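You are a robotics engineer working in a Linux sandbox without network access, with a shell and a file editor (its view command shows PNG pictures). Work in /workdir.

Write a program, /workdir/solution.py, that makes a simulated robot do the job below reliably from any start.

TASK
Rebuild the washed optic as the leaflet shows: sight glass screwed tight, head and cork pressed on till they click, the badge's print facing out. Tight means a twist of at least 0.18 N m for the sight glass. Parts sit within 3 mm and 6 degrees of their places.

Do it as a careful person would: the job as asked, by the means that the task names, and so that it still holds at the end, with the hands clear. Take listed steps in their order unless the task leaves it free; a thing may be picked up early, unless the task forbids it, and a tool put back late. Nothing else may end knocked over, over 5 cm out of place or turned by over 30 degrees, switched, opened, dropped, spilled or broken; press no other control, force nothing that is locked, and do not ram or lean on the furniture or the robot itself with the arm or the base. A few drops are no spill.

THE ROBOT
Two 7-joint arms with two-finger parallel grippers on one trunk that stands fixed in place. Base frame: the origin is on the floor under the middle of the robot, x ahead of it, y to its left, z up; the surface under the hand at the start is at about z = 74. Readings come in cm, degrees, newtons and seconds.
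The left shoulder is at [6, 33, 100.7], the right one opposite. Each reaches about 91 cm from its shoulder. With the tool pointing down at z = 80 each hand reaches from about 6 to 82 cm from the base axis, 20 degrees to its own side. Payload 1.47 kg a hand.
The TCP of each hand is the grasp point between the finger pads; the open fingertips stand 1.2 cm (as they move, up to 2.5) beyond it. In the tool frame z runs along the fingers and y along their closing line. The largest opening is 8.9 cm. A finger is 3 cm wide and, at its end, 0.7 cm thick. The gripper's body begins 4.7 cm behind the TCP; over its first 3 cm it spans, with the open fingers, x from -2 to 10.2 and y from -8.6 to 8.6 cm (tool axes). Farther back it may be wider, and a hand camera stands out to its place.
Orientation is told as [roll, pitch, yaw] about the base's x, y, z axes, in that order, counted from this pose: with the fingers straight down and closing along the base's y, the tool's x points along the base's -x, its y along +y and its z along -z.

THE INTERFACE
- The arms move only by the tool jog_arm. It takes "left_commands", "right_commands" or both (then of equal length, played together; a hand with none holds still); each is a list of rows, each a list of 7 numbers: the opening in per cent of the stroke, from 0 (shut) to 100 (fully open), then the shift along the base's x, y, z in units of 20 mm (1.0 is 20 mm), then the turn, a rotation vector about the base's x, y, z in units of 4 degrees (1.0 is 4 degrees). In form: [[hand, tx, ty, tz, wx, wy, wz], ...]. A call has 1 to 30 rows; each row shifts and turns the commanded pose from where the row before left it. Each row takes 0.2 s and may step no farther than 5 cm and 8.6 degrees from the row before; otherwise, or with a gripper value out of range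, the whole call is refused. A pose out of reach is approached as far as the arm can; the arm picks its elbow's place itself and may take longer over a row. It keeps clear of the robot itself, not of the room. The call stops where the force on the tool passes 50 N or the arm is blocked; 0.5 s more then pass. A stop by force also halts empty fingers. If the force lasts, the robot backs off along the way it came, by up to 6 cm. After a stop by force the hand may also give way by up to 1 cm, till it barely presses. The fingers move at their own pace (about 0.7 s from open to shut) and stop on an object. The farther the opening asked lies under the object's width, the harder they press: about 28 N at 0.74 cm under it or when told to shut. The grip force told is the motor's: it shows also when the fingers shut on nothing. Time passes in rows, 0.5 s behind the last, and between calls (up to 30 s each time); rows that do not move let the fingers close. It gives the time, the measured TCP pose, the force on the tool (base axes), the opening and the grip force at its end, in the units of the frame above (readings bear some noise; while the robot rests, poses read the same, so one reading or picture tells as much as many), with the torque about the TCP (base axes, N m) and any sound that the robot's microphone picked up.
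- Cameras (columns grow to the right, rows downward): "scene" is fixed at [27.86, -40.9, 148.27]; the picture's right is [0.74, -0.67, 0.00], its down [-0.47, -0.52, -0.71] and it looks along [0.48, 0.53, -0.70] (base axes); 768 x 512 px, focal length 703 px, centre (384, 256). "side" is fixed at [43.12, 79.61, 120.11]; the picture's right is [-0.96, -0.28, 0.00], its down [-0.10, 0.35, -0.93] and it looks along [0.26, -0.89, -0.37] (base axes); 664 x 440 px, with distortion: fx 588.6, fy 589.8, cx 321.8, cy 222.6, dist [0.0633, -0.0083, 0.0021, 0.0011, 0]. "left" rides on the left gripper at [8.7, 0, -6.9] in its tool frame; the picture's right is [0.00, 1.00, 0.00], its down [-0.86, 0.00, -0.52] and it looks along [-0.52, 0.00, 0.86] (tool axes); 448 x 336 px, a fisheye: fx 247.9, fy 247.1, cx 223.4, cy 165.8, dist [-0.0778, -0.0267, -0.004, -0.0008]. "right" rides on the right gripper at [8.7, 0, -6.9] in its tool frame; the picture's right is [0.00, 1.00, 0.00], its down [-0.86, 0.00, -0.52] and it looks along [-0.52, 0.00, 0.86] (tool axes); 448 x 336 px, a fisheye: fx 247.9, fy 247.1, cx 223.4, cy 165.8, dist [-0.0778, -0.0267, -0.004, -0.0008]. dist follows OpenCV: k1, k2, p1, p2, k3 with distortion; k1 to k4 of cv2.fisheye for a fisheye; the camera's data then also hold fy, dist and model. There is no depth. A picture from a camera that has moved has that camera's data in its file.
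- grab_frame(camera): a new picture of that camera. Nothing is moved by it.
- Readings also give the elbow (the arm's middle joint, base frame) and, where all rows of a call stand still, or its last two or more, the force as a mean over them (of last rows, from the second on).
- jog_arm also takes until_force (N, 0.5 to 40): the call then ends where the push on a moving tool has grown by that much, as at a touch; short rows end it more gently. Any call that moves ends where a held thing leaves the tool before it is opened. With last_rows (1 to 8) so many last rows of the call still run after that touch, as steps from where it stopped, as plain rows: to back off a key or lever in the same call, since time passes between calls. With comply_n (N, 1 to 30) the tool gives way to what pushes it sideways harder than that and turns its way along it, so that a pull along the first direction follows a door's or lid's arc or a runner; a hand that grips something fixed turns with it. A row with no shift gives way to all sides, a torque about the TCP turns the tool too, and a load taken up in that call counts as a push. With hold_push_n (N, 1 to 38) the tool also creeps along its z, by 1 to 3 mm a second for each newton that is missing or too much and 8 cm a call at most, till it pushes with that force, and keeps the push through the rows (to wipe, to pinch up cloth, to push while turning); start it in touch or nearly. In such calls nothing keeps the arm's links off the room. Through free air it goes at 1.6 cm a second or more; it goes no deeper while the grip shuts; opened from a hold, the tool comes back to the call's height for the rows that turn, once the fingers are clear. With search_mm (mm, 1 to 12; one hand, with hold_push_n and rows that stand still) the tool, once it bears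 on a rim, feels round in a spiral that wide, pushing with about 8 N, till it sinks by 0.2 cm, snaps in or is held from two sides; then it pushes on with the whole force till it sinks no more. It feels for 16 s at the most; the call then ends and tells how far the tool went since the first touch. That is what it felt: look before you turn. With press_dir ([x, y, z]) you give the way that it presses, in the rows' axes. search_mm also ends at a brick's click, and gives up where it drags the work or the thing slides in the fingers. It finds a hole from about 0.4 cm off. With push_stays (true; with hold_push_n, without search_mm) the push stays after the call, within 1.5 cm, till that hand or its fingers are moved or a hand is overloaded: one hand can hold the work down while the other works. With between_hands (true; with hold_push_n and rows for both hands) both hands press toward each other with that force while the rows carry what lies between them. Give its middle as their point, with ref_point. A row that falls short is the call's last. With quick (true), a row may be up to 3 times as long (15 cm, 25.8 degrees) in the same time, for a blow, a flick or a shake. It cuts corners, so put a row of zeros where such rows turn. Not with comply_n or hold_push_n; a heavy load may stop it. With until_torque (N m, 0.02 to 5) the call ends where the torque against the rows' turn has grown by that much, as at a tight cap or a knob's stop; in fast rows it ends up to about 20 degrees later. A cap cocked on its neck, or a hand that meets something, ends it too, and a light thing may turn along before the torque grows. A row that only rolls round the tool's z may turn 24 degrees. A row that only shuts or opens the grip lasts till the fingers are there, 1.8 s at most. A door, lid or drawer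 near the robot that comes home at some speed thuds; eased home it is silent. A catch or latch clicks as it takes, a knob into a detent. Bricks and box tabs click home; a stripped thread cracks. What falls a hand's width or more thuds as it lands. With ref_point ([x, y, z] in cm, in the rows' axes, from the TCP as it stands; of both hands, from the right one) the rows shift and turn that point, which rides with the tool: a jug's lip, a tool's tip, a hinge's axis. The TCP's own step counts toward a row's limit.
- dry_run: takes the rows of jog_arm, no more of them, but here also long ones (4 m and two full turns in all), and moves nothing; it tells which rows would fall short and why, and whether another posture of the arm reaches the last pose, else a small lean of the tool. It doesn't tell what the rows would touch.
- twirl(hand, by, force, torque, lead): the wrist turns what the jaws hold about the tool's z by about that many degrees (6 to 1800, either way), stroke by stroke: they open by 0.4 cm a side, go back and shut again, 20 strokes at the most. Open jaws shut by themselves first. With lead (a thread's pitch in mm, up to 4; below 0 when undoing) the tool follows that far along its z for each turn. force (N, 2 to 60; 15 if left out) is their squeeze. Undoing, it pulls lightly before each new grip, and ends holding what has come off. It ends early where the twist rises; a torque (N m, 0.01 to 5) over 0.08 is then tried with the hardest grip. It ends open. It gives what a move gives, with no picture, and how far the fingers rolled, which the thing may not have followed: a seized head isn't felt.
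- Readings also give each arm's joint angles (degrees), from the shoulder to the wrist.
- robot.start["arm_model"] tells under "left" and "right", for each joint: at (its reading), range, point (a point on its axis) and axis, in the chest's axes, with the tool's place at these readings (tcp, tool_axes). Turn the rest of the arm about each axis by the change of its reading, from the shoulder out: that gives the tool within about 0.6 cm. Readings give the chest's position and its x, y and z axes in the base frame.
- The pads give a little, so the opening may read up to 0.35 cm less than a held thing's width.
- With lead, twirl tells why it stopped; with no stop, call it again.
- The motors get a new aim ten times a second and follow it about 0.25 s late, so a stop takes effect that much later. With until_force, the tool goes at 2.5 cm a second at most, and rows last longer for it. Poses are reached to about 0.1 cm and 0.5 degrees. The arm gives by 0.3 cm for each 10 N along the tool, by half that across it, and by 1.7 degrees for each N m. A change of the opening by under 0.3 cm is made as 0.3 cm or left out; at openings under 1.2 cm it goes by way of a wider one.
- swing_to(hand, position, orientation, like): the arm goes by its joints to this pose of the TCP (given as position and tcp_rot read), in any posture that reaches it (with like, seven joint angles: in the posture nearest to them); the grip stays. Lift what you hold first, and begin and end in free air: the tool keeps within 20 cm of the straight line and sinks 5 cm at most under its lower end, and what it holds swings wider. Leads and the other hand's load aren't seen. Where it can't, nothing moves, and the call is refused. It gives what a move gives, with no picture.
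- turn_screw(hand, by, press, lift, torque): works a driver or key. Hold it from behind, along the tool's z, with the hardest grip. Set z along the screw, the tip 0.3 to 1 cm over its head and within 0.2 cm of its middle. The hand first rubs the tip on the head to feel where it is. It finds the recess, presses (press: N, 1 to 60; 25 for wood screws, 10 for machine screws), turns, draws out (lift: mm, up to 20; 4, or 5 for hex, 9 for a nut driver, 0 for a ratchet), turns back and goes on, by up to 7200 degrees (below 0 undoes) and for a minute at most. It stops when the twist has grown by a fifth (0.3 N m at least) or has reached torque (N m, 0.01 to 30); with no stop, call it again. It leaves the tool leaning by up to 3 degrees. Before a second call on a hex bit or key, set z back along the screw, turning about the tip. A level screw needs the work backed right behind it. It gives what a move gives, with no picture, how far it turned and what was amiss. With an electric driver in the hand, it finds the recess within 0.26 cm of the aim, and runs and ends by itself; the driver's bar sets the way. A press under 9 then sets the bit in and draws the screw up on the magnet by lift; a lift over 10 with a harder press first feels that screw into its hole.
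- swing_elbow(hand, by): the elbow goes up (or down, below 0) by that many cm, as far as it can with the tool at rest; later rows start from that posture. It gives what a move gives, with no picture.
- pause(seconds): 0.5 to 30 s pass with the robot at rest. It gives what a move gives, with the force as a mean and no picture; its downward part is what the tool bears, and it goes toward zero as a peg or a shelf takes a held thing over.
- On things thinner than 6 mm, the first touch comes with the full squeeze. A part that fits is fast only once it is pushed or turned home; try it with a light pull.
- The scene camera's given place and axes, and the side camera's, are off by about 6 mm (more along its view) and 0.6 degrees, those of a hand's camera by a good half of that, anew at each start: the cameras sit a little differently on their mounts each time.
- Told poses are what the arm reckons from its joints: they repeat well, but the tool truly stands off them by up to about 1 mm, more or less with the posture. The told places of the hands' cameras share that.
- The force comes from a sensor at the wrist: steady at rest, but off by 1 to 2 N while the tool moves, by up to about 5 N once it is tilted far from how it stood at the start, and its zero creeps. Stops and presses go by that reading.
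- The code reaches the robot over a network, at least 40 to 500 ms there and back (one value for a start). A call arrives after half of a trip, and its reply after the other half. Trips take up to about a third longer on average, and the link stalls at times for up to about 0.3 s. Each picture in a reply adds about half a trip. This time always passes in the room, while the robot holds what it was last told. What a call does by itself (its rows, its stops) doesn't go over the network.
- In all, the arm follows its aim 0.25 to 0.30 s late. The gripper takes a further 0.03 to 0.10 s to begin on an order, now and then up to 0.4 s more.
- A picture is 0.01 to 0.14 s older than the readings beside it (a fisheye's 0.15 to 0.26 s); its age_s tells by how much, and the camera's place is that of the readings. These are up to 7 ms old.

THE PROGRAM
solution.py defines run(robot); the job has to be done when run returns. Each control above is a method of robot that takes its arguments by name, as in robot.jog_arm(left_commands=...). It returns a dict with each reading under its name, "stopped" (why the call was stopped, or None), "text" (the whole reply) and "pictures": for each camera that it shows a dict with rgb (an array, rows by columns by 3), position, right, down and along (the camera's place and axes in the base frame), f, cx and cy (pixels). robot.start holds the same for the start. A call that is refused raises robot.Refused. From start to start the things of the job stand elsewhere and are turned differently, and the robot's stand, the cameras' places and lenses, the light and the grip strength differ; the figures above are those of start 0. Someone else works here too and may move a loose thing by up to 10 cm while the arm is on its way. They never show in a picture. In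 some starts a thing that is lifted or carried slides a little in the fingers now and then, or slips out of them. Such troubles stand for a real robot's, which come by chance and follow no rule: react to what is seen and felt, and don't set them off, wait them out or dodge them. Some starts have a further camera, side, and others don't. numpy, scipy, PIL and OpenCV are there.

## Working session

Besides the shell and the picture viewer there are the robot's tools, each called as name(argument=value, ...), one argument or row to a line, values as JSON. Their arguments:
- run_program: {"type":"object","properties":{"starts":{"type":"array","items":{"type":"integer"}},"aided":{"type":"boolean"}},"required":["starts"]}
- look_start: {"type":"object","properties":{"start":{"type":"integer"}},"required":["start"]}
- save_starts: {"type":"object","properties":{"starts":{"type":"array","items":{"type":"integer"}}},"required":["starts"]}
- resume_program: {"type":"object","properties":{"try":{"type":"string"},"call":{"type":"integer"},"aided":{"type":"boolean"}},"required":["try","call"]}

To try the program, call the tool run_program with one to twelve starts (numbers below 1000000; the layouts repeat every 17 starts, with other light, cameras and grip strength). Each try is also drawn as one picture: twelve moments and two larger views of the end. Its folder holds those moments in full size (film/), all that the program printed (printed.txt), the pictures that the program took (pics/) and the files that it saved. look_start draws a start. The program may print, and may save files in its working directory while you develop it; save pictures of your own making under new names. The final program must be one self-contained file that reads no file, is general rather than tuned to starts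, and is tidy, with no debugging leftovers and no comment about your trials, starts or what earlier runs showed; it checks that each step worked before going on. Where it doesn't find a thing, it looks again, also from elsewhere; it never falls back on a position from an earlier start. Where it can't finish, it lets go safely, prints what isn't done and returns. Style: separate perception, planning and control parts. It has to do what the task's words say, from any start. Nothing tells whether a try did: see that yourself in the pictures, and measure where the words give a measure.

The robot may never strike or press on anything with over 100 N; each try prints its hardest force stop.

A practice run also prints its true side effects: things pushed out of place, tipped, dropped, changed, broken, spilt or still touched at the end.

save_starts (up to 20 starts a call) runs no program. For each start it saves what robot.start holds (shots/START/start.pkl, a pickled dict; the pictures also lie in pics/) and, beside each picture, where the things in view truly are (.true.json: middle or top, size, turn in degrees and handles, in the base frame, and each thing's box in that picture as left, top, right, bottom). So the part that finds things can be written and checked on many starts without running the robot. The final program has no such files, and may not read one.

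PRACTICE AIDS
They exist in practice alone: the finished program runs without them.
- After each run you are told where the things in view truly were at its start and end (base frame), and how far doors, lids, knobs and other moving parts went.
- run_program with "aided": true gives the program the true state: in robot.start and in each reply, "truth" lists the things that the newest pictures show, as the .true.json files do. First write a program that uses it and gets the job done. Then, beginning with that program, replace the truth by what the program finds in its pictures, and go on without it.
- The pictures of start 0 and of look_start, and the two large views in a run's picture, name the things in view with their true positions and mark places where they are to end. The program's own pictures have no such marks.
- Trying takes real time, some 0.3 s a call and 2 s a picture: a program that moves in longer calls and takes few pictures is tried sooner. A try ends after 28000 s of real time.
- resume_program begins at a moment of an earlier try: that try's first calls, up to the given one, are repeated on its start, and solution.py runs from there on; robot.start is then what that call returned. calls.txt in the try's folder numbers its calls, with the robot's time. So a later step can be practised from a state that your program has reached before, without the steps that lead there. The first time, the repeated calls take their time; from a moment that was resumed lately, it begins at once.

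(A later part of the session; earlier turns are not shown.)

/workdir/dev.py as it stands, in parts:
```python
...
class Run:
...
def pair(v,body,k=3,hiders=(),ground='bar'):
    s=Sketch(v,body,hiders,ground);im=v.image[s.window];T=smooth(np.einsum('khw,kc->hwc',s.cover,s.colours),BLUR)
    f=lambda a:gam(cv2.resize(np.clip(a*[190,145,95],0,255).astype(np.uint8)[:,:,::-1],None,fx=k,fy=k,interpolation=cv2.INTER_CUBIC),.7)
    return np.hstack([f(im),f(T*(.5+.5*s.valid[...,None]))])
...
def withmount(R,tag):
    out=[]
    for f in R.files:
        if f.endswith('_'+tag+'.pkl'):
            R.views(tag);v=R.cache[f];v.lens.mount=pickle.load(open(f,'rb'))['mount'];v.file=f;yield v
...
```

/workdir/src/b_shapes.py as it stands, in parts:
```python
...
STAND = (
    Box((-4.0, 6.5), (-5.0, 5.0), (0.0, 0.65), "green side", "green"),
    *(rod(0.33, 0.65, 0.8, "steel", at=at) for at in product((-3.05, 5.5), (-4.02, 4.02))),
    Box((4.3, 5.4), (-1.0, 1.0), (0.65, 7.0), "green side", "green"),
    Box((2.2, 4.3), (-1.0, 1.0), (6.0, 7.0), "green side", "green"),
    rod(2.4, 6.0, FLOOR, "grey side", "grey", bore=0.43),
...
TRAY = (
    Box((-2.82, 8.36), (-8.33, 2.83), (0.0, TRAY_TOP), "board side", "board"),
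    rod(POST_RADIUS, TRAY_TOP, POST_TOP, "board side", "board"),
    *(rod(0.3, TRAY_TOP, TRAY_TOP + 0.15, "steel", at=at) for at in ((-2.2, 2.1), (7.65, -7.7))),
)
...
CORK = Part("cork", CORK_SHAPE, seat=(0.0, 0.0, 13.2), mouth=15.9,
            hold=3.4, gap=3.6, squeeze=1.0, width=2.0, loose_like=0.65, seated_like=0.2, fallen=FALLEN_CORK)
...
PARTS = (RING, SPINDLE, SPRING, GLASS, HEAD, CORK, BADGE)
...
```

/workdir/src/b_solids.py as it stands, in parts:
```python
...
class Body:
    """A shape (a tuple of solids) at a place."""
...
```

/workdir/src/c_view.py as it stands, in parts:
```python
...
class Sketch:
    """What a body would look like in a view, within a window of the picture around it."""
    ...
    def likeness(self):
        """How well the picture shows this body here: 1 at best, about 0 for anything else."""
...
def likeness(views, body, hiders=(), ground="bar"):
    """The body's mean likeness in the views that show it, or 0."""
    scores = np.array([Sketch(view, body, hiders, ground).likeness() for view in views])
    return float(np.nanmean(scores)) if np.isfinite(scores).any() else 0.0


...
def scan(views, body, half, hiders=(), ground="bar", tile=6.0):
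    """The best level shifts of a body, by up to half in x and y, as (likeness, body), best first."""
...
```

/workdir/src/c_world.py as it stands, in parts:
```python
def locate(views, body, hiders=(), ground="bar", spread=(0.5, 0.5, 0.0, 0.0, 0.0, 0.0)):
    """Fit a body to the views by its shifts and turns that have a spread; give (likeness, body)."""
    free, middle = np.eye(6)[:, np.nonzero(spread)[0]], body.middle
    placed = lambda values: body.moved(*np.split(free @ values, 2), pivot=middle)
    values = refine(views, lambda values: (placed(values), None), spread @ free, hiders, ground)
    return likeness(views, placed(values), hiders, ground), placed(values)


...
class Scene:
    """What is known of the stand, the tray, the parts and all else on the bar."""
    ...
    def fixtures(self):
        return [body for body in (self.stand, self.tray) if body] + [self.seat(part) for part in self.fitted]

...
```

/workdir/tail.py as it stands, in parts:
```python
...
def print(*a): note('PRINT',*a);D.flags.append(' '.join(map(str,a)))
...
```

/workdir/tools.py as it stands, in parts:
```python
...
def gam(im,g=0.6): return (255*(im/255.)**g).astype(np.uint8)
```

```bash
cd /workdir && for s in 85 88; do echo == $s; grep "inverted" -B2 -A7 runs/079_start$s/calls.log | cut -c1-200; done; echo == 96; grep -n "50 N\|passed\|blocked" runs/079_start96/calls.log | grep -v "#" | cut -c1-260; echo == 91; grep -A400 "inv\|STEP cork" runs/079_start91/log.txt | grep "spot\|fallen\|PRINT" | head -24 | cut -c1-150
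```

```text
== 85
532 964s l jog_ 1r g1.00 d[0.0,0.0,0.0] t[0.0,0.0,0.0]  -> [61.54,7.92,91.57] [-0.1,-0.1,0.2] F[0.1,0.2,-0.7] w2.12 g27.7 
533 967s l jog_ 12r g1.00 d[0.0,0.0,3.5] t[0.0,0.0,0.0]  -> [61.56,7.94,95.06] [-0.1,-0.1,0.2] F[-0.4,0.0,-1.3] w2.12 g27.9 
#   inverted True 2.12
534 968s l jog_ 1r g1.00 d[0.0,0.0,1.2] t[0.0,0.0,0.0]  -> [61.52,7.94,96.2] [-0.1,-0.1,0.2] F[-0.3,-0.4,-0.9] w2.12 g28.0 
535 974s l jog_ 26r g1.00 d[-16.29,-15.94,0.06] t[-0.1,0.3,179.8]  -> [45.19,-7.92,96.26] [0.0,0.0,179.9] F[-0.2,0.2,-1.1] w2.12 g27.9 
536 976s l jog_ 9r g1.00 d[0.04,-0.08,0.0] t[-0.0,-60.0,0.1]  -> [45.17,-8.0,96.26] [0.5,60.1,-179.5] F[0.0,0.1,-1.4] w2.07 g28.3 
537 978s l jog_ 6r g1.00 d[0.06,0.0,-17.05] t[0.0,0.0,0.0]  -> [45.22,-8.0,79.16] [0.4,60.1,-179.5] F[-0.6,-0.2,-0.9] w1.0 g0.1 ['stopped in row 6 (left hand): the held thing left the tool; the comman
# PRINT Once more: a part has left the fingers.
538 980s l jog_ 1r g3.60 d[0.0,0.0,0.0] t[0.0,0.0,0.0]  -> [45.23,-7.99,79.18] [0.4,60.1,-179.6] F[-0.5,-0.3,-0.9] w3.6 g0.1 
539 981s l jog_ 4r g3.60 d[0.0,0.0,4.0] t[0.0,0.0,0.0]  -> [45.25,-7.96,83.14] [0.3,60.1,-179.6] F[-0.3,-0.2,-0.9] w3.6 g0.0 
== 88
589 1086s l jog_ 1r g1.00 d[0.0,0.0,0.0] t[0.0,0.0,0.0]  -> [66.46,2.93,91.69] [0.3,0.2,-0.4] F[0.2,0.0,-0.2] w2.2 g27.7 
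590 1089s l jog_ 12r g1.00 d[0.0,0.0,3.5] t[0.0,0.0,0.0]  -> [66.46,2.89,95.18] [0.3,0.3,-0.4] F[0.1,0.3,-0.7] w2.2 g28.4 
#   inverted True 2.2
591 1090s l jog_ 1r g1.00 d[0.0,0.0,1.12] t[0.0,0.0,0.0]  -> [66.45,2.97,96.26] [0.3,0.3,-0.4] F[0.0,0.2,-0.9] w2.2 g28.1 
592 1096s l jog_ 26r g1.00 d[-21.22,-18.97,0.04] t[0.2,-0.8,180.4]  -> [45.18,-15.99,96.24] [-0.2,-0.4,-179.7] F[0.4,0.0,-0.4] w2.2 g28.2 
593 1098s l jog_ 9r g1.00 d[0.05,-0.01,0.06] t[-0.0,-60.4,-0.3]  -> [45.25,-16.02,96.36] [0.2,56.9,-180.0] F[-0.9,0.3,-0.3] w0.99 g0.1 ['heard: thud','stopped in row 9 (left hand): the held thing left
# PRINT Once more: a part has left the fingers.
594 1099s l jog_ 1r g3.60 d[0.0,0.0,0.0] t[0.0,0.0,0.0]  -> [45.3,-16.0,96.36] [0.1,56.9,179.9] F[-0.9,0.6,0.0] w3.61 g0.1 
595 1100s l jog_ 4r g3.60 d[0.0,0.0,4.0] t[0.0,0.0,0.0]  -> [45.28,-15.98,100.39] [0.2,56.8,179.9] F[-1.1,0.4,-0.1] w3.61 g0.0 
596 1107s l jog_ 27r g3.60 d[-7.3,35.97,2.31] t[82.4,56.2,-151.8]  -> [37.92,19.82,102.81] [-0.1,0.2,-0.1] F[0.1,-0.2,-0.9] w3.61 g0.0 
== 96
473:410 890s l jog_ 4r g1.55 d[0.15,-0.11,0.6] t[0.2,0.1,0.0]  -> [56.58,3.01,92.13] [0.0,0.1,0.1] F[-1.4,1.7,2.0] w1.13 g13.2 ['stops so far: 1,the hardest at 50 N','stopped in row 1 (left hand): the force on the tool passed its limit at 50 N (the readings ar
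475:411 892s l jog_ 1r g3.60 d[0.0,0.0,0.0] t[0.0,0.0,0.0]  -> [56.55,3.0,92.05] [-0.1,0.0,0.1] F[-0.4,0.8,0.1] w3.56 g0.1 ['stops so far: 1,the hardest at 50 N']
476:412 893s l jog_ 1r g3.60 d[-0.02,0.03,2.08] t[0.0,0.0,0.0]  -> [56.51,3.06,94.11] [-0.1,0.0,0.1] F[-0.7,0.6,-0.1] w3.56 g0.0 ['stops so far: 1,the hardest at 50 N']
477:413 894s l jog_ 1r g0.00 d[0.0,0.0,0.0] t[0.0,0.0,0.0]  -> [56.51,3.04,94.16] [-0.1,-0.1,0.1] F[-0.4,0.4,0.1] w0.0 g22.6 ['stops so far: 1,the hardest at 50 N']
478:414 898s l jog_ 18r g0.00 d[0.0,0.0,-2.6] t[0.0,0.0,0.0] {'until_force': 2.5} -> [56.59,3.05,92.34] [-0.1,0.0,0.1] F[-0.2,0.7,0.5] w0.0 g22.8 ['stops so far: 1,the hardest at 50 N','stopped in row 15 (lef']
480:415 900s l jog_ 2r g0.00 d[0.0,0.0,2.0] t[0.0,0.0,0.0]  -> [56.56,3.04,94.35] [-0.1,-0.1,0.1] F[-0.4,0.9,-0.3] w0.0 g23.0 ['stops so far: 1,the hardest at 50 N']
481:416 901s l jog_ 1r g3.60 d[0.0,0.0,0.0] t[0.0,0.0,0.0]  -> [56.56,3.05,94.32] [-0.1,-0.1,0.1] F[-0.3,0.8,-0.3] w3.61 g0.2 ['stops so far: 1,the hardest at 50 N']
482:417 903s l jog_ 6r g3.60 d[-0.03,-0.02,-2.75] t[0.0,0.0,0.0]  -> [56.51,3.08,91.58] [-0.1,0.0,0.1] F[-0.6,0.8,0.1] w3.61 g0.1 ['stops so far: 1,the hardest at 50 N']
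483:418 905s l jog_ 1r g1.00 d[0.0,0.0,0.0] t[0.0,0.0,0.0]  -> [56.5,3.08,91.57] [-0.1,-0.1,0.1] F[-0.6,0.6,0.7] w2.21 g27.9 ['stops so far: 1,the hardest at 50 N']
484:419 908s l jog_ 12r g1.00 d[0.0,0.0,3.5] t[0.0,0.0,0.0]  -> [56.47,3.08,95.07] [-0.1,-0.1,0.1] F[-0.2,0.6,-0.1] w2.21 g27.7 ['stops so far: 1,the hardest at 50 N']
486:420 909s l jog_ 1r g1.00 d[0.0,0.0,1.17] t[0.0,0.0,0.0]  -> [56.47,3.1,96.24] [-0.1,-0.1,0.1] F[-0.3,0.9,-0.1] w2.21 g28.0 ['stops so far: 1,the hardest at 50 N']
487:421 916s l jog_ 26r g1.00 d[-14.24,-15.1,0.0] t[-0.1,0.3,179.9]  -> [42.18,-11.96,96.21] [0.0,-0.1,179.8] F[-0.6,0.8,-0.2] w2.21 g27.6 ['stops so far: 1,the hardest at 50 N']
488:422 918s l jog_ 9r g1.00 d[0.05,-0.04,0.03] t[-0.1,-60.1,0.2]  -> [42.33,-11.99,96.22] [-0.1,60.2,180.0] F[-0.5,1.2,1.5] w2.21 g28.1 ['stops so far: 1,the hardest at 50 N']
489:423 920s l jog_ 6r g1.00 d[-0.1,-0.01,-17.03] t[0.0,0.0,0.0]  -> [42.14,-12.07,79.2] [-0.1,60.1,-180.0] F[-0.4,1.3,1.7] w2.21 g27.8 ['stops so far: 1,the hardest at 50 N']
490:424 925s l jog_ 20r g1.00 d[0.0,0.0,-3.0] t[0.0,0.0,0.0] {'until_force': 2.5} -> [42.21,-11.97,76.99] [-0.1,60.1,180.0] F[-0.4,0.8,2.1] w2.21 g27.7 ['stops so far: 1,the hardest at 50 N','stopped in row 17 (lef']
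491:425 926s l jog_ 1r g3.60 d[0.0,0.0,0.0] t[0.0,0.0,0.0]  -> [42.2,-11.97,76.99] [-0.1,60.1,180.0] F[-0.6,0.8,1.7] w3.56 g0.1 ['stops so far: 1,the hardest at 50 N']
492:426 928s l jog_ 4r g3.60 d[0.0,0.0,4.0] t[0.0,0.0,0.0]  -> [42.16,-12.03,80.99] [-0.1,60.0,179.9] F[-0.8,0.6,1.3] w3.56 g0.0 ['stops so far: 1,the hardest at 50 N']
494:427 930s l jog_ 4r g3.60 d[0.0,0.0,4.0] t[0.0,0.0,0.0]  -> [42.14,-12.02,84.99] [-0.1,60.0,179.9] F[-0.9,0.6,2.3] w3.56 g0.1 ['stops so far: 1,the hardest at 50 N']
495:428 932s l jog_ 4r g3.60 d[0.0,0.0,9.34] t[0.0,0.0,0.0]  -> [42.15,-11.99,94.34] [0.1,60.1,-179.9] F[-0.7,1.4,1.7] w3.56 g0.0 ['stops so far: 1,the hardest at 50 N']
496:429 934s l jog_ 9r g3.60 d[-0.01,-0.03,-0.01] t[0.1,60.1,-0.1]  -> [42.14,-12.04,94.34] [0.1,0.3,180.0] F[-0.4,0.1,-0.1] w3.56 g0.0 ['stops so far: 1,the hardest at 50 N']
497:430 936s l jog_ 1r g3.60 d[2.86,0.04,-0.01] t[0.0,0.0,0.0]  -> [45.02,-11.96,94.4] [0.0,0.3,-179.9] F[-0.4,0.8,0.2] w3.56 g0.1 ['stops so far: 1,the hardest at 50 N']
498:431 937s l jog_ 3r g3.60 d[-0.02,-0.04,-7.38] t[0.0,0.0,0.0]  -> [45.01,-12.01,86.95] [0.0,0.2,-179.8] F[-0.1,0.7,0.6] w3.56 g0.0 ['stops so far: 1,the hardest at 50 N']
500:433 940s l jog_ 3r g3.60 d[0.0,0.0,7.38] t[0.0,0.0,0.0]  -> [44.96,-11.94,94.37] [0.0,0.3,-179.8] F[-1.0,1.0,-0.3] w3.56 g0.0 ['stops so far: 1,the hardest at 50 N']
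501:434 943s l jog_ 13r g3.60 d[0.04,-0.06,-0.04] t[0.2,0.3,-90.2]  -> [45.0,-11.99,94.35] [-0.3,-0.3,89.8] F[-0.5,0.8,0.4] w3.56 g0.1 ['stops so far: 1,the hardest at 50 N']
502:435 944s l jog_ 3r g3.60 d[0.0,-0.01,-7.33] t[0.0,0.0,0.0]  -> [44.92,-12.03,87.0] [0.0,-0.5,89.9] F[-0.2,1.2,-0.2] w3.56 g0.0 ['stops so far: 1,the hardest at 50 N']
504:437 947s l jog_ 3r g3.60 d[0.0,0.0,7.33] t[0.0,0.0,0.0]  -> [44.97,-11.99,94.35] [0.0,-0.4,89.9] F[-0.4,0.7,0.1] w3.56 g0.1 ['stops so far: 1,the hardest at 50 N']
505:438 950s l jog_ 13r g3.60 d[0.03,-0.01,-0.02] t[-0.4,0.3,-89.9]  -> [44.99,-12.0,94.33] [-0.1,0.0,-0.2] F[-0.2,0.6,0.1] w3.56 g0.1 ['stops so far: 1,the hardest at 50 N']
506:439 952s l jog_ 3r g3.60 d[0.01,-0.0,-7.31] t[0.0,0.0,0.0]  -> [44.99,-12.07,87.04] [-0.1,0.0,-0.1] F[-0.7,0.6,0.1] w3.56 g0.1 ['stops so far: 1,the hardest at 50 N']
509:441 957s l jog_ 3r g3.00 d[0.0,0.0,7.29] t[0.0,0.0,0.0]  -> [44.97,-12.01,94.2] [0.0,0.0,0.0] F[-0.1,0.6,-0.2] w2.97 g0.0 ['stops so far: 1,the hardest at 50 N']
510:442 964s l jog_ 26r g3.00 d[0.62,0.07,0.13] t[6.0,3.7,179.2]  -> [45.59,-11.98,94.26] [0.1,-3.7,179.2] F[-0.3,1.4,-0.2] w2.97 g0.1 ['stops so far: 1,the hardest at 50 N']
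511:443 966s l jog_ 5r g3.00 d[-0.0,0.04,-12.56] t[0.0,0.0,0.0]  -> [45.56,-11.95,81.84] [0.1,-3.6,179.3] F[-0.5,0.9,0.0] w2.97 g0.1 ['stops so far: 1,the hardest at 50 N']
512:444 968s l jog_ 5r g3.00 d[0.03,0.01,-1.14] t[0.0,0.0,0.0]  -> [45.58,-11.95,80.65] [0.1,-3.7,179.3] F[-0.5,0.8,-0.1] w2.97 g0.1 ['stops so far: 1,the hardest at 50 N']
513:445 971s l jog_ 7r g3.00 d[0.01,0.01,-3.35] t[0.0,0.0,0.0] {'until_force': 4.0} -> [45.58,-11.97,77.36] [0.1,-3.6,179.3] F[-0.3,0.6,0.2] w2.97 g0.2 ['stops so far: 1,the hardest at 50 N']
514:446 973s l jog_ 7r g3.00 d[0.01,0.03,-0.66] t[0.0,0.0,0.0] {'until_force': 2.5} -> [45.57,-11.93,76.66] [0.1,-3.7,179.3] F[0.0,0.6,0.2] w2.97 g0.1 ['stops so far: 1,the hardest at 50 N']
515:447 974s l jog_ 1r g1.00 d[0.0,0.0,0.0] t[0.0,0.0,0.0]  -> [45.57,-11.94,76.68] [0.1,-3.6,179.3] F[-0.3,0.7,0.2] w2.07 g27.4 ['stops so far: 1,the hardest at 50 N']
516:448 976s l jog_ 4r g1.00 d[0.0,0.0,1.0] t[0.0,0.0,0.0] {'until_force': 10.0} -> [45.62,-11.97,77.78] [0.1,-3.6,179.3] F[-0.4,0.5,-0.2] w2.07 g27.1 ['stops so far: 1,the hardest at 50 N']
517:449 978s l jog_ 4r g1.00 d[0.0,0.0,4.0] t[0.0,0.0,0.0]  -> [45.54,-11.95,81.67] [0.1,-3.7,179.3] F[-0.6,1.2,0.2] w2.07 g27.5 ['stops so far: 1,the hardest at 50 N']
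521:451 980s l jog_ 5r g1.00 d[0.0,0.0,12.5] t[0.0,0.0,0.0]  -> [45.57,-11.97,94.16] [0.1,-3.7,179.3] F[-0.3,0.9,0.1] w2.07 g27.8 ['stops so far: 1,the hardest at 50 N']
522:452 982s l jog_ 1r g1.00 d[-1.4,-0.03,0.01] t[0.1,-3.7,0.7]  -> [44.18,-11.98,94.19] [-0.1,-0.2,179.8] F[-0.6,0.3,0.0] w2.07 g27.8 ['stops so far: 1,the hardest at 50 N']
523:453 985s l jog_ 11r g1.00 d[-0.01,-0.02,-0.02] t[-0.2,-70.2,0.1]  -> [44.18,-11.97,94.23] [1.0,70.2,-179.1] F[-0.6,1.1,2.1] w2.07 g27.5 ['stops so far: 1,the hardest at 50 N']
524:454 987s l jog_ 6r g1.00 d[-0.01,-0.03,-15.48] t[0.0,0.0,0.0]  -> [44.16,-12.09,78.8] [0.5,70.5,-179.6] F[-0.3,1.1,1.8] w2.07 g27.7 ['stops so far: 1,the hardest at 50 N']
525:455 991s l jog_ 20r g1.00 d[0.0,0.0,-3.0] t[0.0,0.0,0.0] {'until_force': 2.5} -> [44.15,-12.04,77.17] [0.3,70.4,-179.8] F[-0.5,1.0,2.5] w2.07 g27.1 ['stops so far: 1,the hardest at 50 N','stopped in row 13 (lef']
526:456 992s l jog_ 1r g3.60 d[0.0,0.0,0.0] t[0.0,0.0,0.0]  -> [44.15,-12.04,77.17] [0.2,70.4,-179.8] F[-0.6,1.2,2.2] w3.56 g0.0 ['stops so far: 1,the hardest at 50 N']
527:457 994s l jog_ 4r g3.60 d[0.0,0.0,4.0] t[0.0,0.0,0.0]  -> [44.14,-12.03,81.16] [0.2,70.4,-179.8] F[-0.6,1.4,1.7] w3.56 g0.1 ['stops so far: 1,the hardest at 50 N']
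528:458 996s l jog_ 5r g3.60 d[0.0,0.0,13.17] t[0.0,0.0,0.0]  -> [44.2,-11.98,94.3] [0.2,70.3,-179.9] F[-0.1,1.3,1.8] w3.56 g0.1 ['stops so far: 1,the hardest at 50 N']
529:459 1000s l jog_ 11r g3.60 d[-0.06,-0.05,0.03] t[0.1,70.3,0.1]  -> [44.0,-12.01,94.24] [0.1,-0.1,-179.8] F[0.1,0.9,0.3] w3.56 g0.1 ['stops so far: 1,the hardest at 50 N']
530:460 1004s l jog_ 13r g3.60 d[1.0,0.01,0.09] t[0.0,-0.2,-90.2]  -> [45.09,-12.05,94.35] [-0.3,0.1,90.0] F[-0.4,0.6,0.0] w3.56 g0.2 ['stops so far: 1,the hardest at 50 N']
531:461 1005s l jog_ 4r g3.60 d[-0.09,0.05,-9.93] t[0.0,0.0,0.0]  -> [45.03,-11.98,84.44] [-0.3,0.1,90.1] F[-0.2,0.9,0.2] w3.56 g0.1 ['stops so far: 1,the hardest at 50 N']
533:463 1008s l jog_ 4r g3.60 d[0.0,0.0,9.89] t[0.0,0.0,0.0]  -> [44.98,-11.98,94.35] [-0.3,0.1,90.1] F[-0.2,0.6,-0.8] w3.56 g0.1 ['stops so far: 1,the hardest at 50 N']
534:464 1011s l jog_ 13r g3.60 d[0.02,-0.02,-0.02] t[0.3,0.2,-90.1]  -> [45.05,-11.94,94.24] [0.1,0.0,-0.3] F[0.2,0.8,-0.6] w3.56 g0.1 ['stops so far: 1,the hardest at 50 N']
535:465 1013s l jog_ 4r g3.60 d[-0.05,-0.06,-9.82] t[0.0,0.0,0.0]  -> [44.96,-12.06,84.54] [0.1,0.0,-0.2] F[-0.5,0.9,0.1] w3.56 g0.0 ['stops so far: 1,the hardest at 50 N']
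538:467 1015s l jog_ 1r g3.60 d[-0.04,0.04,-2.12] t[0.0,0.0,0.0]  -> [44.92,-12.05,82.4] [0.1,0.0,-0.2] F[-0.4,0.8,0.4] w3.56 g0.1 ['stops so far: 1,the hardest at 50 N']
539:468 1017s l jog_ 4r g3.60 d[-0.0,0.03,-0.98] t[0.0,0.0,0.0]  -> [44.94,-11.97,81.39] [0.1,0.1,-0.2] F[-0.4,1.0,0.2] w3.56 g0.0 ['stops so far: 1,the hardest at 50 N']
540:469 1020s l jog_ 8r g3.60 d[-0.02,-0.05,-3.97] t[0.0,0.0,0.0] {'until_force': 4.0} -> [44.96,-12.11,77.41] [0.1,0.0,-0.2] F[-0.2,0.6,0.2] w3.56 g0.0 ['stops so far: 1,the hardest at 50 N']
541:470 1021s l jog_ 1r g1.00 d[0.0,0.0,0.0] t[0.0,0.0,0.0]  -> [44.96,-12.09,77.38] [0.1,0.0,-0.2] F[-0.2,0.4,0.3] w2.07 g28.0 ['stops so far: 1,the hardest at 50 N']
542:471 1023s l jog_ 4r g1.00 d[0.0,0.0,1.0] t[0.0,0.0,0.0] {'until_force': 10.0} -> [44.94,-12.07,78.46] [0.1,0.0,-0.2] F[-0.3,0.7,-0.2] w2.07 g27.9 ['stops so far: 1,the hardest at 50 N']
543:472 1024s l jog_ 4r g1.00 d[0.0,0.0,4.0] t[0.0,0.0,0.0]  -> [44.89,-12.06,82.44] [0.1,0.0,-0.2] F[-0.8,0.9,0.1] w2.07 g27.5 ['stops so far: 1,the hardest at 50 N']
547:474 1027s l jog_ 5r g1.00 d[0.0,0.0,12.81] t[0.0,0.0,0.0]  -> [44.9,-12.02,95.23] [0.1,0.0,-0.2] F[-0.4,0.2,-0.1] w2.07 g27.6 ['stops so far: 1,the hardest at 50 N']
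548:475 1030s l jog_ 7r g1.00 d[11.67,15.05,-0.25] t[0.0,0.0,0.0]  -> [56.59,3.04,94.9] [0.1,0.0,-0.2] F[-0.4,0.4,-0.4] w2.07 g27.4 ['stops so far: 1,the hardest at 50 N']
549:476 1031s l jog_ 4r g1.00 d[-0.02,-0.01,-0.42] t[0.0,0.0,0.0]  -> [56.6,3.08,94.47] [0.1,0.0,-0.2] F[-0.2,1.0,0.0] w2.07 g28.0 ['stops so far: 1,the hardest at 50 N']
552:478 1034s l jog_ 5r g1.00 d[-0.03,-0.05,-0.4] t[0.0,0.0,0.0]  -> [56.52,2.95,94.09] [0.1,0.0,-0.2] F[-0.7,0.8,-0.3] w2.07 g27.7 ['stops so far: 1,the hardest at 50 N']
553:479 1037s l jog_ 18r g1.00 d[0.0,0.0,-2.06] t[0.0,0.0,0.0] {'until_force': 2.0} -> [56.58,2.93,93.05] [0.1,0.0,-0.2] F[0.0,0.6,0.4] w2.07 g28.2 ['stops so far: 1,the hardest at 50 N','stopped in row 12 (lef']
555:480 1039s l jog_ 2r g1.00 d[0.0,0.0,1.03] t[0.0,0.0,0.0]  -> [56.54,2.97,94.14] [0.1,0.0,-0.2] F[-0.5,0.9,0.3] w2.07 g28.2 ['stops so far: 1,the hardest at 50 N']
556:481 1041s l jog_ 5r g1.00 d[0.03,0.09,-0.4] t[0.0,0.0,0.0]  -> [56.59,3.05,93.68] [0.1,0.0,-0.2] F[-0.4,0.5,-0.3] w2.07 g28.2 ['stops so far: 1,the hardest at 50 N']
557:482 1045s l jog_ 14r g1.00 d[0.0,0.0,-1.65] t[0.0,0.0,0.0] {'until_force': 2.0} -> [56.61,3.02,92.06] [0.1,0.0,-0.2] F[-0.4,0.7,-0.6] w2.07 g27.6 ['stops so far: 1,the hardest at 50 N']
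558:483 1046s l jog_ 4r g1.00 d[-0.06,0.04,-0.4] t[0.0,0.0,0.0]  -> [56.53,3.04,91.73] [0.0,-0.1,-0.2] F[1.8,-1.2,0.8] w2.07 g27.9 ['stops so far: 1,the hardest at 50 N']
559:484 1048s l jog_ 4r g1.00 d[0.01,-0.03,-0.4] t[0.1,0.1,0.0]  -> [56.51,3.05,91.25] [0.1,0.0,-0.2] F[-0.2,0.5,0.1] w2.07 g27.6 ['stops so far: 1,the hardest at 50 N']
560:485 1050s l jog_ 4r g1.00 d[-0.04,0.01,-0.4] t[0.0,0.0,0.0]  -> [56.53,3.07,90.87] [0.0,-0.1,-0.2] F[1.9,-0.7,-0.6] w2.07 g27.9 ['stops so far: 1,the hardest at 50 N']
561:486 1052s l jog_ 4r g1.00 d[0.03,-0.03,-0.4] t[0.1,0.1,0.0]  -> [56.56,3.02,90.7] [0.1,-0.1,-0.2] F[-1.2,1.2,5.0] w2.07 g28.1 ['stops so far: 1,the hardest at 50 N']
562:487 1054s l jog_ 4r g1.00 d[-0.05,0.03,-0.4] t[0.0,0.1,0.0]  -> [56.59,2.98,90.69] [0.2,-0.1,-0.2] F[-2.2,2.8,11.4] w2.07 g28.5 ['stops so far: 1,the hardest at 50 N']
563:488 1055s l jog_ 4r g1.00 d[-0.09,0.08,-0.4] t[-0.1,0.1,0.0]  -> [56.57,2.99,90.69] [0.0,-0.4,-0.2] F[-1.0,1.6,16.1] w2.07 g27.6 ['stops so far: 1,the hardest at 50 N']
564:489 1057s l jog_ 4r g1.00 d[-0.06,0.06,-0.4] t[0.1,0.4,0.0]  -> [56.59,2.99,90.68] [0.0,0.0,-0.2] F[-2.4,3.1,20.7] w2.07 g27.8 ['stops so far: 1,the hardest at 50 N']
565:490 1059s l jog_ 4r g1.00 d[-0.12,0.12,-0.4] t[0.1,-0.0,0.0]  -> [56.57,3.02,90.55] [-0.2,-0.3,-0.2] F[-1.3,2.1,24.1] w2.07 g27.6 ['heard: snap','stops so far: 1,the hardest at 50 N']
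566:491 1061s l jog_ 4r g1.00 d[0.07,-0.03,0.6] t[0.3,0.3,0.0]  -> [56.58,3.0,90.54] [0.3,0.0,-0.2] F[0.2,0.8,16.6] w2.07 g27.6 ['stops so far: 1,the hardest at 50 N']
567:492 1062s l jog_ 4r g1.00 d[0.11,-0.06,0.6] t[-0.2,0.0,0.0]  -> [56.59,3.0,90.54] [0.3,0.2,-0.2] F[2.7,-0.9,7.9] w2.07 g27.6 ['stops so far: 1,the hardest at 50 N']
568:493 1064s l jog_ 4r g1.00 d[0.19,-0.11,0.51] t[-0.2,-0.2,0.0]  -> [56.61,3.0,90.54] [0.4,0.6,-0.2] F[0.0,0.6,1.2] w2.07 g27.5 ['stops so far: 1,the hardest at 50 N']
570:494 1066s l jog_ 1r g3.60 d[0.0,0.0,0.0] t[0.0,0.0,0.0]  -> [56.6,3.0,90.53] [0.4,0.6,-0.2] F[-0.5,0.8,-0.2] w3.56 g0.2 ['stops so far: 1,the hardest at 50 N']
571:495 1068s l jog_ 4r g3.60 d[0.0,0.0,4.0] t[0.0,0.0,0.0]  -> [56.53,3.09,94.56] [0.4,0.6,-0.2] F[-0.5,1.0,-0.1] w3.56 g0.1 ['stops so far: 1,the hardest at 50 N']
572:496 1069s l jog_ 1r g3.60 d[-0.0,-0.06,-0.43] t[-0.4,-0.6,0.2]  -> [56.64,2.98,94.14] [0.1,0.2,-0.2] F[-0.2,0.8,0.0] w3.56 g0.1 ['stops so far: 1,the hardest at 50 N']
573:497 1070s l jog_ 1r g3.60 d[-0.11,0.05,-0.01] t[0.0,0.0,0.0]  -> [56.51,3.07,94.15] [0.1,0.2,-0.2] F[-0.3,0.6,0.1] w3.56 g0.1 ['stops so far: 1,the hardest at 50 N']
574:498 1072s l jog_ 1r g0.00 d[0.0,0.0,0.0] t[0.0,0.0,0.0]  -> [56.51,3.07,94.15] [0.1,0.2,-0.2] F[-0.3,0.6,-0.1] w0.0 g22.4 ['stops so far: 1,the hardest at 50 N']
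575:499 1076s l jog_ 18r g0.00 d[0.0,0.0,-2.6] t[0.0,0.0,0.0] {'until_force': 2.5} -> [56.47,3.04,92.34] [0.1,0.2,-0.2] F[-1.0,1.2,1.3] w0.0 g22.4 ['stops so far: 1,the hardest at 50 N','stopped in row 15 (lef']
577:500 1077s l jog_ 2r g0.00 d[0.0,0.0,2.0] t[0.0,0.0,0.0]  -> [56.45,3.03,94.38] [0.1,0.2,-0.2] F[-0.5,0.7,-0.2] w0.0 g22.5 ['stops so far: 1,the hardest at 50 N']
578:501 1079s l jog_ 1r g8.90 d[0.08,0.0,-0.05] t[0.0,0.0,0.0]  -> [56.6,3.08,94.28] [0.1,0.2,-0.1] F[-0.1,0.5,-0.1] w8.88 g0.0 ['stops so far: 1,the hardest at 50 N']
582:503 1083s l jog_ 14r g5.00 d[7.97,17.53,0.05] t[-13.9,-11.6,92.2]  -> [64.57,20.57,94.27] [-13.6,3.8,92.7] F[-0.7,0.6,0.6] w4.99 g0.1 ['stops so far: 1,the hardest at 50 N']
583:504 1084s l jog_ 2r g5.00 d[0.0,0.04,-5.27] t[0.0,0.0,0.0]  -> [64.56,20.62,89.05] [-13.6,3.7,92.6] F[-0.7,0.5,0.6] w4.99 g0.0 ['stops so far: 1,the hardest at 50 N']
584:505 1086s l jog_ 3r g5.00 d[0.01,-0.01,-3.03] t[3.0,13.8,0.0]  -> [64.55,20.58,85.98] [-0.1,0.1,93.2] F[-0.4,0.5,0.4] w4.99 g0.1 ['stops so far: 1,the hardest at 50 N']
586:507 1088s l jog_ 2r g5.00 d[0.0,0.0,3.02] t[-2.9,-13.7,0.0]  -> [64.55,20.57,88.97] [-13.5,3.3,92.9] F[-0.7,0.6,0.3] w4.99 g0.1 ['stops so far: 1,the hardest at 50 N']
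587:508 1089s l jog_ 2r g5.00 d[0.0,0.01,5.36] t[0.0,0.0,0.0]  -> [64.5,20.6,94.36] [-13.6,3.6,92.9] F[-0.8,0.5,0.2] w4.99 g0.0 ['stops so far: 1,the hardest at 50 N']
588:509 1093s l jog_ 13r g5.00 d[0.07,0.01,-0.03] t[21.4,-4.4,-87.6]  -> [64.66,20.54,94.38] [-4.0,-13.5,3.4] F[-0.5,0.9,0.3] w4.99 g0.1 ['stops so far: 1,the hardest at 50 N']
589:510 1094s l jog_ 2r g5.00 d[-0.09,0.07,-5.38] t[0.0,0.0,0.0]  -> [64.58,20.61,88.95] [-3.6,-13.6,3.4] F[-0.6,0.5,0.2] w4.99 g0.1 ['stops so far: 1,the hardest at 50 N']
590:511 1096s l jog_ 3r g5.00 d[-0.01,-0.0,-2.93] t[2.8,13.8,0.1]  -> [64.53,20.66,86.1] [-0.3,-0.1,3.1] F[-0.7,0.9,-0.1] w4.99 g0.0 ['stops so far: 1,the hardest at 50 N']
593:513 1098s l jog_ 2r g5.00 d[0.0,0.0,2.9] t[-2.9,-13.7,0.0]  -> [64.57,20.65,88.97] [-3.8,-13.5,3.4] F[-1.1,0.3,0.7] w4.99 g0.1 ['stops so far: 1,the hardest at 50 N']
594:514 1099s l jog_ 2r g5.00 d[-0.04,0.01,5.36] t[0.0,0.0,0.0]  -> [64.47,20.6,94.28] [-3.8,-13.5,3.4] F[-1.0,0.8,0.2] w4.99 g0.2 ['stops so far: 1,the hardest at 50 N']
595:515 1100s l jog_ 1r g5.00 d[0.06,0.05,0.05] t[0.8,-0.2,-2.8]  -> [64.6,20.69,94.37] [-3.0,-13.4,0.4] F[-1.1,0.8,0.7] w4.99 g0.1 ['stops so far: 1,the hardest at 50 N']
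596:516 1102s l jog_ 2r g5.00 d[-0.07,-0.04,-5.37] t[0.0,0.0,0.0]  -> [64.55,20.67,89.04] [-3.1,-13.7,0.5] F[-0.7,0.9,0.7] w4.99 g0.1 ['stops so far: 1,the hardest at 50 N']
597:517 1104s l jog_ 3r g5.00 d[-0.02,-0.02,-5.02] t[3.0,13.7,-0.1]  -> [64.49,20.67,83.98] [-0.1,0.1,0.1] F[-0.9,1.2,0.4] w4.99 g0.0 ['stops so far: 1,the hardest at 50 N']
598:518 1105s l jog_ 4r g5.00 d[0.04,-0.02,-0.96] t[0.0,0.0,0.0]  -> [64.52,20.63,83.01] [-0.1,0.1,0.1] F[-0.6,1.2,0.2] w4.99 g0.0 ['stops so far: 1,the hardest at 50 N']
599:519 1109s l jog_ 8r g5.00 d[0.01,0.02,-3.99] t[0.0,0.0,0.0] {'until_force': 4.0} -> [64.56,20.62,79.02] [-0.1,0.1,0.1] F[-0.4,0.5,0.0] w4.99 g0.1 ['stops so far: 1,the hardest at 50 N']
600:520 1110s l jog_ 1r g2.80 d[0.0,0.0,0.0] t[0.0,0.0,0.0]  -> [64.49,20.58,79.03] [-0.1,0.1,0.1] F[-1.0,1.3,0.1] w3.61 g22.1 ['stops so far: 1,the hardest at 50 N']
601:521 1112s l jog_ 4r g2.80 d[0.0,0.0,1.0] t[0.0,0.0,0.0] {'until_force': 10.0} -> [64.5,20.57,80.07] [-0.1,0.0,0.1] F[-0.4,0.7,0.0] w3.61 g22.0 ['stops so far: 1,the hardest at 50 N']
602:522 1114s l jog_ 4r g2.80 d[0.0,0.0,4.0] t[0.0,0.0,0.0]  -> [64.52,20.61,84.13] [-0.1,0.1,0.1] F[-0.6,1.2,0.2] w3.61 g21.8 ['stops so far: 1,the hardest at 50 N']
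606:524 1116s l jog_ 3r g2.80 d[0.0,0.0,4.87] t[-2.9,-13.7,0.0]  -> [64.49,20.61,88.91] [-2.6,-13.8,0.4] F[-0.3,1.3,0.6] w3.61 g22.1 ['stops so far: 1,the hardest at 50 N']
607:525 1118s l jog_ 3r g2.80 d[0.03,0.0,7.49] t[0.0,0.0,0.0]  -> [64.53,20.55,96.54] [-2.6,-13.7,0.4] F[-0.9,0.9,0.4] w3.61 g22.0 ['stops so far: 1,the hardest at 50 N']
608:526 1120s l jog_ 8r g2.80 d[-12.66,-17.52,-0.14] t[2.5,13.7,-0.1]  -> [51.93,3.09,96.31] [-0.3,0.2,0.0] F[-0.5,0.5,0.1] w3.61 g22.4 ['stops so far: 1,the hardest at 50 N']
609:527 1122s l jog_ 3r g2.80 d[-0.06,-0.06,-8.88] t[0.0,0.0,0.0]  -> [51.83,3.0,87.33] [-0.3,0.2,-0.1] F[-0.4,0.8,-0.4] w3.61 g21.9 ['stops so far: 1,the hardest at 50 N']
610:528 1124s l jog_ 4r g2.80 d[0.04,0.03,-0.4] t[0.0,0.0,0.0]  -> [51.93,3.07,87.03] [-0.3,0.2,0.0] F[-0.4,0.5,0.0] w3.61 g21.7 ['stops so far: 1,the hardest at 50 N']
613:530 1126s l jog_ 5r g2.80 d[-0.06,-0.04,-0.4] t[0.0,0.0,0.0]  -> [51.85,2.97,86.59] [-0.3,0.2,0.0] F[-0.6,0.5,0.0] w3.61 g21.7 ['stops so far: 1,the hardest at 50 N']
614:531 1131s l jog_ 21r g2.80 d[0.0,0.0,-2.46] t[0.0,0.0,0.0] {'until_force': 2.0} -> [51.91,2.97,84.52] [-0.3,0.2,0.0] F[-0.4,1.2,0.0] w3.61 g22.4 ['stops so far: 1,the hardest at 50 N','stopped in row 20 (lef']
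615:532 1133s l jog_ 6r g2.80 d[0.0,0.0,-0.8] t[0.0,0.0,0.0] {'until_force': 5.0} -> [51.9,2.97,84.52] [-0.2,0.2,0.0] F[-0.8,1.0,0.1] w3.61 g21.8 ['stops so far: 1,the hardest at 50 N','stopped in row 4 (left']
616:533 1134s l jog_ 1r g5.00 d[0.0,0.0,0.0] t[0.0,0.0,0.0]  -> [51.9,2.97,84.52] [-0.2,0.2,0.0] F[-0.8,1.0,-0.2] w4.99 g0.0 ['stops so far: 1,the hardest at 50 N']
617:534 1136s l jog_ 4r g5.00 d[0.0,0.0,4.0] t[0.0,0.0,0.0]  -> [51.82,2.98,88.53] [-0.3,0.2,0.0] F[-0.5,0.8,-0.7] w4.99 g0.0 ['stops so far: 1,the hardest at 50 N']
618:535 1138s l jog_ 2r g8.90 d[0.0,0.0,5.8] t[0.0,0.0,0.0]  -> [51.85,3.01,94.28] [-0.2,0.2,0.0] F[-0.6,1.2,-0.8] w8.88 g0.0 ['stops so far: 1,the hardest at 50 N']
619:536 1139s l jog_ 2r g8.90 d[4.68,0.02,0.05] t[0.0,0.0,0.0]  -> [56.58,3.0,94.36] [-0.2,0.3,-0.1] F[-0.5,0.8,0.4] w8.88 g0.2 ['stops so far: 1,the hardest at 50 N']
623:538 1142s l jog_ 9r g8.90 d[-18.59,16.99,-0.03] t[0.0,0.0,0.0]  -> [37.89,19.96,94.4] [-0.4,0.1,0.0] F[-1.1,1.1,0.2] w8.88 g0.1 ['stops so far: 1,the hardest at 50 N']
624:539 1144s l jog_ 3r g8.90 d[0.1,0.03,8.3] t[0.0,0.0,0.0]  -> [37.97,20.1,102.69] [-0.3,0.0,0.0] F[-0.8,1.0,-0.2] w8.88 g0.0 ['stops so far: 1,the hardest at 50 N']
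625:540 1145s l jog_ 1r g8.90 d[0.02,-0.11,0.01] t[0.0,0.0,0.0]  -> [38.03,19.92,102.7] [-0.2,0.2,0.0] F[-0.8,0.3,-0.5] w8.88 g0.1 ['stops so far: 1,the hardest at 50 N']
626:541 1149s l jog_ 12r g8.90 d[-12.04,33.07,5.0] t[0.3,-0.1,65.0]  -> [25.99,53.05,107.78] [0.1,0.0,65.1] F[-0.2,0.8,0.0] w8.88 g0.0 ['stops so far: 1,the hardest at 50 N']
== 91
693   spot 2.0 None None
693   spot 12.0 [ 0.03 -0.04  0.02] tilt 0 0.0 0.8
693 PRINT Once more: the cork has been moved.
712   spot 2.0 None None
712   spot 12.0 None None
712 PRINT Once more: the cork is not where it was.
800   spot 2.5 [ 0.03 -0.04  0.02] tilt 0 0.0 0.82
800   fallen [ 48.  -15.6] [] None
818   spot 2.5 None None
818   fallen [47.92 -7.91] [] None
837   spot 2.0 None None
837   spot 12.0 None None
837 PRINT Once more: the cork is not where it was.
928   spot 2.5 [ 0.03 -0.04  0.02] tilt 0 0.0 0.8
928   fallen [ 48. -16.] [] None
946   spot 2.5 None None
946   fallen [47.92 -7.91] [] None
964   spot 2.0 None None
964   spot 12.0 None None
964 PRINT Once more: the cork is not where it was.
1058   spot 2.5 [ 0.04 -0.03  0.02] tilt 0 0.0 0.81
1058   fallen [ 48. -16.] [] None
1076   spot 2.5 None None
1076   fallen [47.92 -7.91] [] None
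```

```bash
cd /workdir && sed -n 466,473p runs/079_start96/calls.log | cut -c1-130; cat > t91.py <<'EOF'
from dev import *
R=Run('/workdir/runs/079_start91')
vs=list(withmount(R,'cork_measure'))[-4:-2]
sc=Scene();sc.stand=Body(STAND,R.C);sc.tray=Body(TRAY,R.post);sc.fitted=list(PARTS[:5])
b=Body(CORK.shape,np.array([47.8,-16.3,74.]))
print([v.cam for v in vs],[v.pose for v in vs])
print([Sketch(v,b,sc.fixtures()).likeness() for v in vs],[(round(s,2),x.position) for s,x in scan(vs,b,(2,2),sc.fixtures(),tile=4.0)[:3]])
b=locate(vs,b)[1];print(b.position,[Sketch(v,b,sc.fixtures()).likeness() for v in vs])
top=np.hstack([gam(v.rgb[:,:,::-1],.7) for v in vs])
ps=[pair(v,b,3,sc.fixtures()) for v in vs]
h=max(p.shape[0] for p in ps);bot=np.hstack([np.pad(p,((0,h-p.shape[0]),(0,0),(0,0))) for p in ps])
w=max(top.shape[1],bot.shape[1])
cv2.imwrite('o.png',np.vstack([np.pad(a,((0,0),(0,w-a.shape[1]),(0,0))) for a in (top,bot)]))
EOF
python t91.py
```

```text
403 879s l jog_ 4r g1.55 d[-0.05,0.03,-0.4] t[0.1,0.3,0.0]  -> [56.51,3.0,92.12] [-0.2,-0.5,-0.2] F[-0.7,1.3,11.1] w1.47 g0.1 
404 880s l jog_ 4r g1.55 d[-0.07,0.05,-0.4] t[0.2,0.5,0.0]  -> [56.53,3.0,92.11] [-0.1,-0.1,-0.2] F[-1.3,1.8,17.0] w1.52 g0.4 
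405 882s l jog_ 4r g1.55 d[-0.09,0.07,-0.4] t[0.1,0.1,0.0]  -> [56.52,3.02,92.1] [-0.2,-0.4,-0.1] F[-1.8,2.0,22.2] w1.56 g1.6 
406 884s l jog_ 4r g1.55 d[-0.11,0.09,-0.4] t[0.2,0.4,0.0]  -> [56.53,3.01,92.1] [-0.1,-0.2,-0.1] F[-2.4,2.6,27.6] w1.56 g2.2 
407 886s l jog_ 4r g1.55 d[-0.14,0.12,-0.4] t[0.1,0.2,0.0]  -> [56.53,3.03,92.09] [-0.1,-0.3,-0.1] F[-0.3,1.5,31.9] w1.61 g2.3 
408 887s l jog_ 4r g1.55 d[-0.09,0.09,-0.4] t[0.1,0.3,0.0]  -> [56.52,3.04,92.09] [-0.2,-0.5,-0.1] F[-1.6,2.7,37.7] w1.63 g3.3 
409 889s l jog_ 4r g1.55 d[-0.13,0.14,-0.4] t[0.2,0.5,0.0]  -> [56.53,3.04,92.08] [-0.2,-0.1,0.0] F[-0.4,1.6,42.6] w1.63 g3.1 
410 890s l jog_ 4r g1.55 d[0.15,-0.11,0.6] t[0.2,0.1,0.0]  -> [56.58,3.01,92.13] [0.0,0.1,0.1] F[-1.4,1.7,2.0] w1.13 g13.2 ['stops
['left', 'left'] [Pose(position=array([ 47.83, -16.32,  84.44]), yaw=np.float64(90.29947639949651), tilt=array([ 0.3, -0.2,  0. ])), Pose(position=array([ 47.76, -16.33,  84.41]), yaw=np.float64(-8.726650690249471e-05), tilt=array([ 0.1,  0.1, -0. ]))]
[0.8342393636703491, 0.6204144954681396] [(0.65, array([ 47.95, -16.3 ,  74.  ])), (0.44, array([ 49.75, -14.35,  74.  ])), (0.29, array([ 46., -16.,  74.]))]
[ 47.85 -16.31  74.  ] [0.8457019329071045, 0.6397857069969177]
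```

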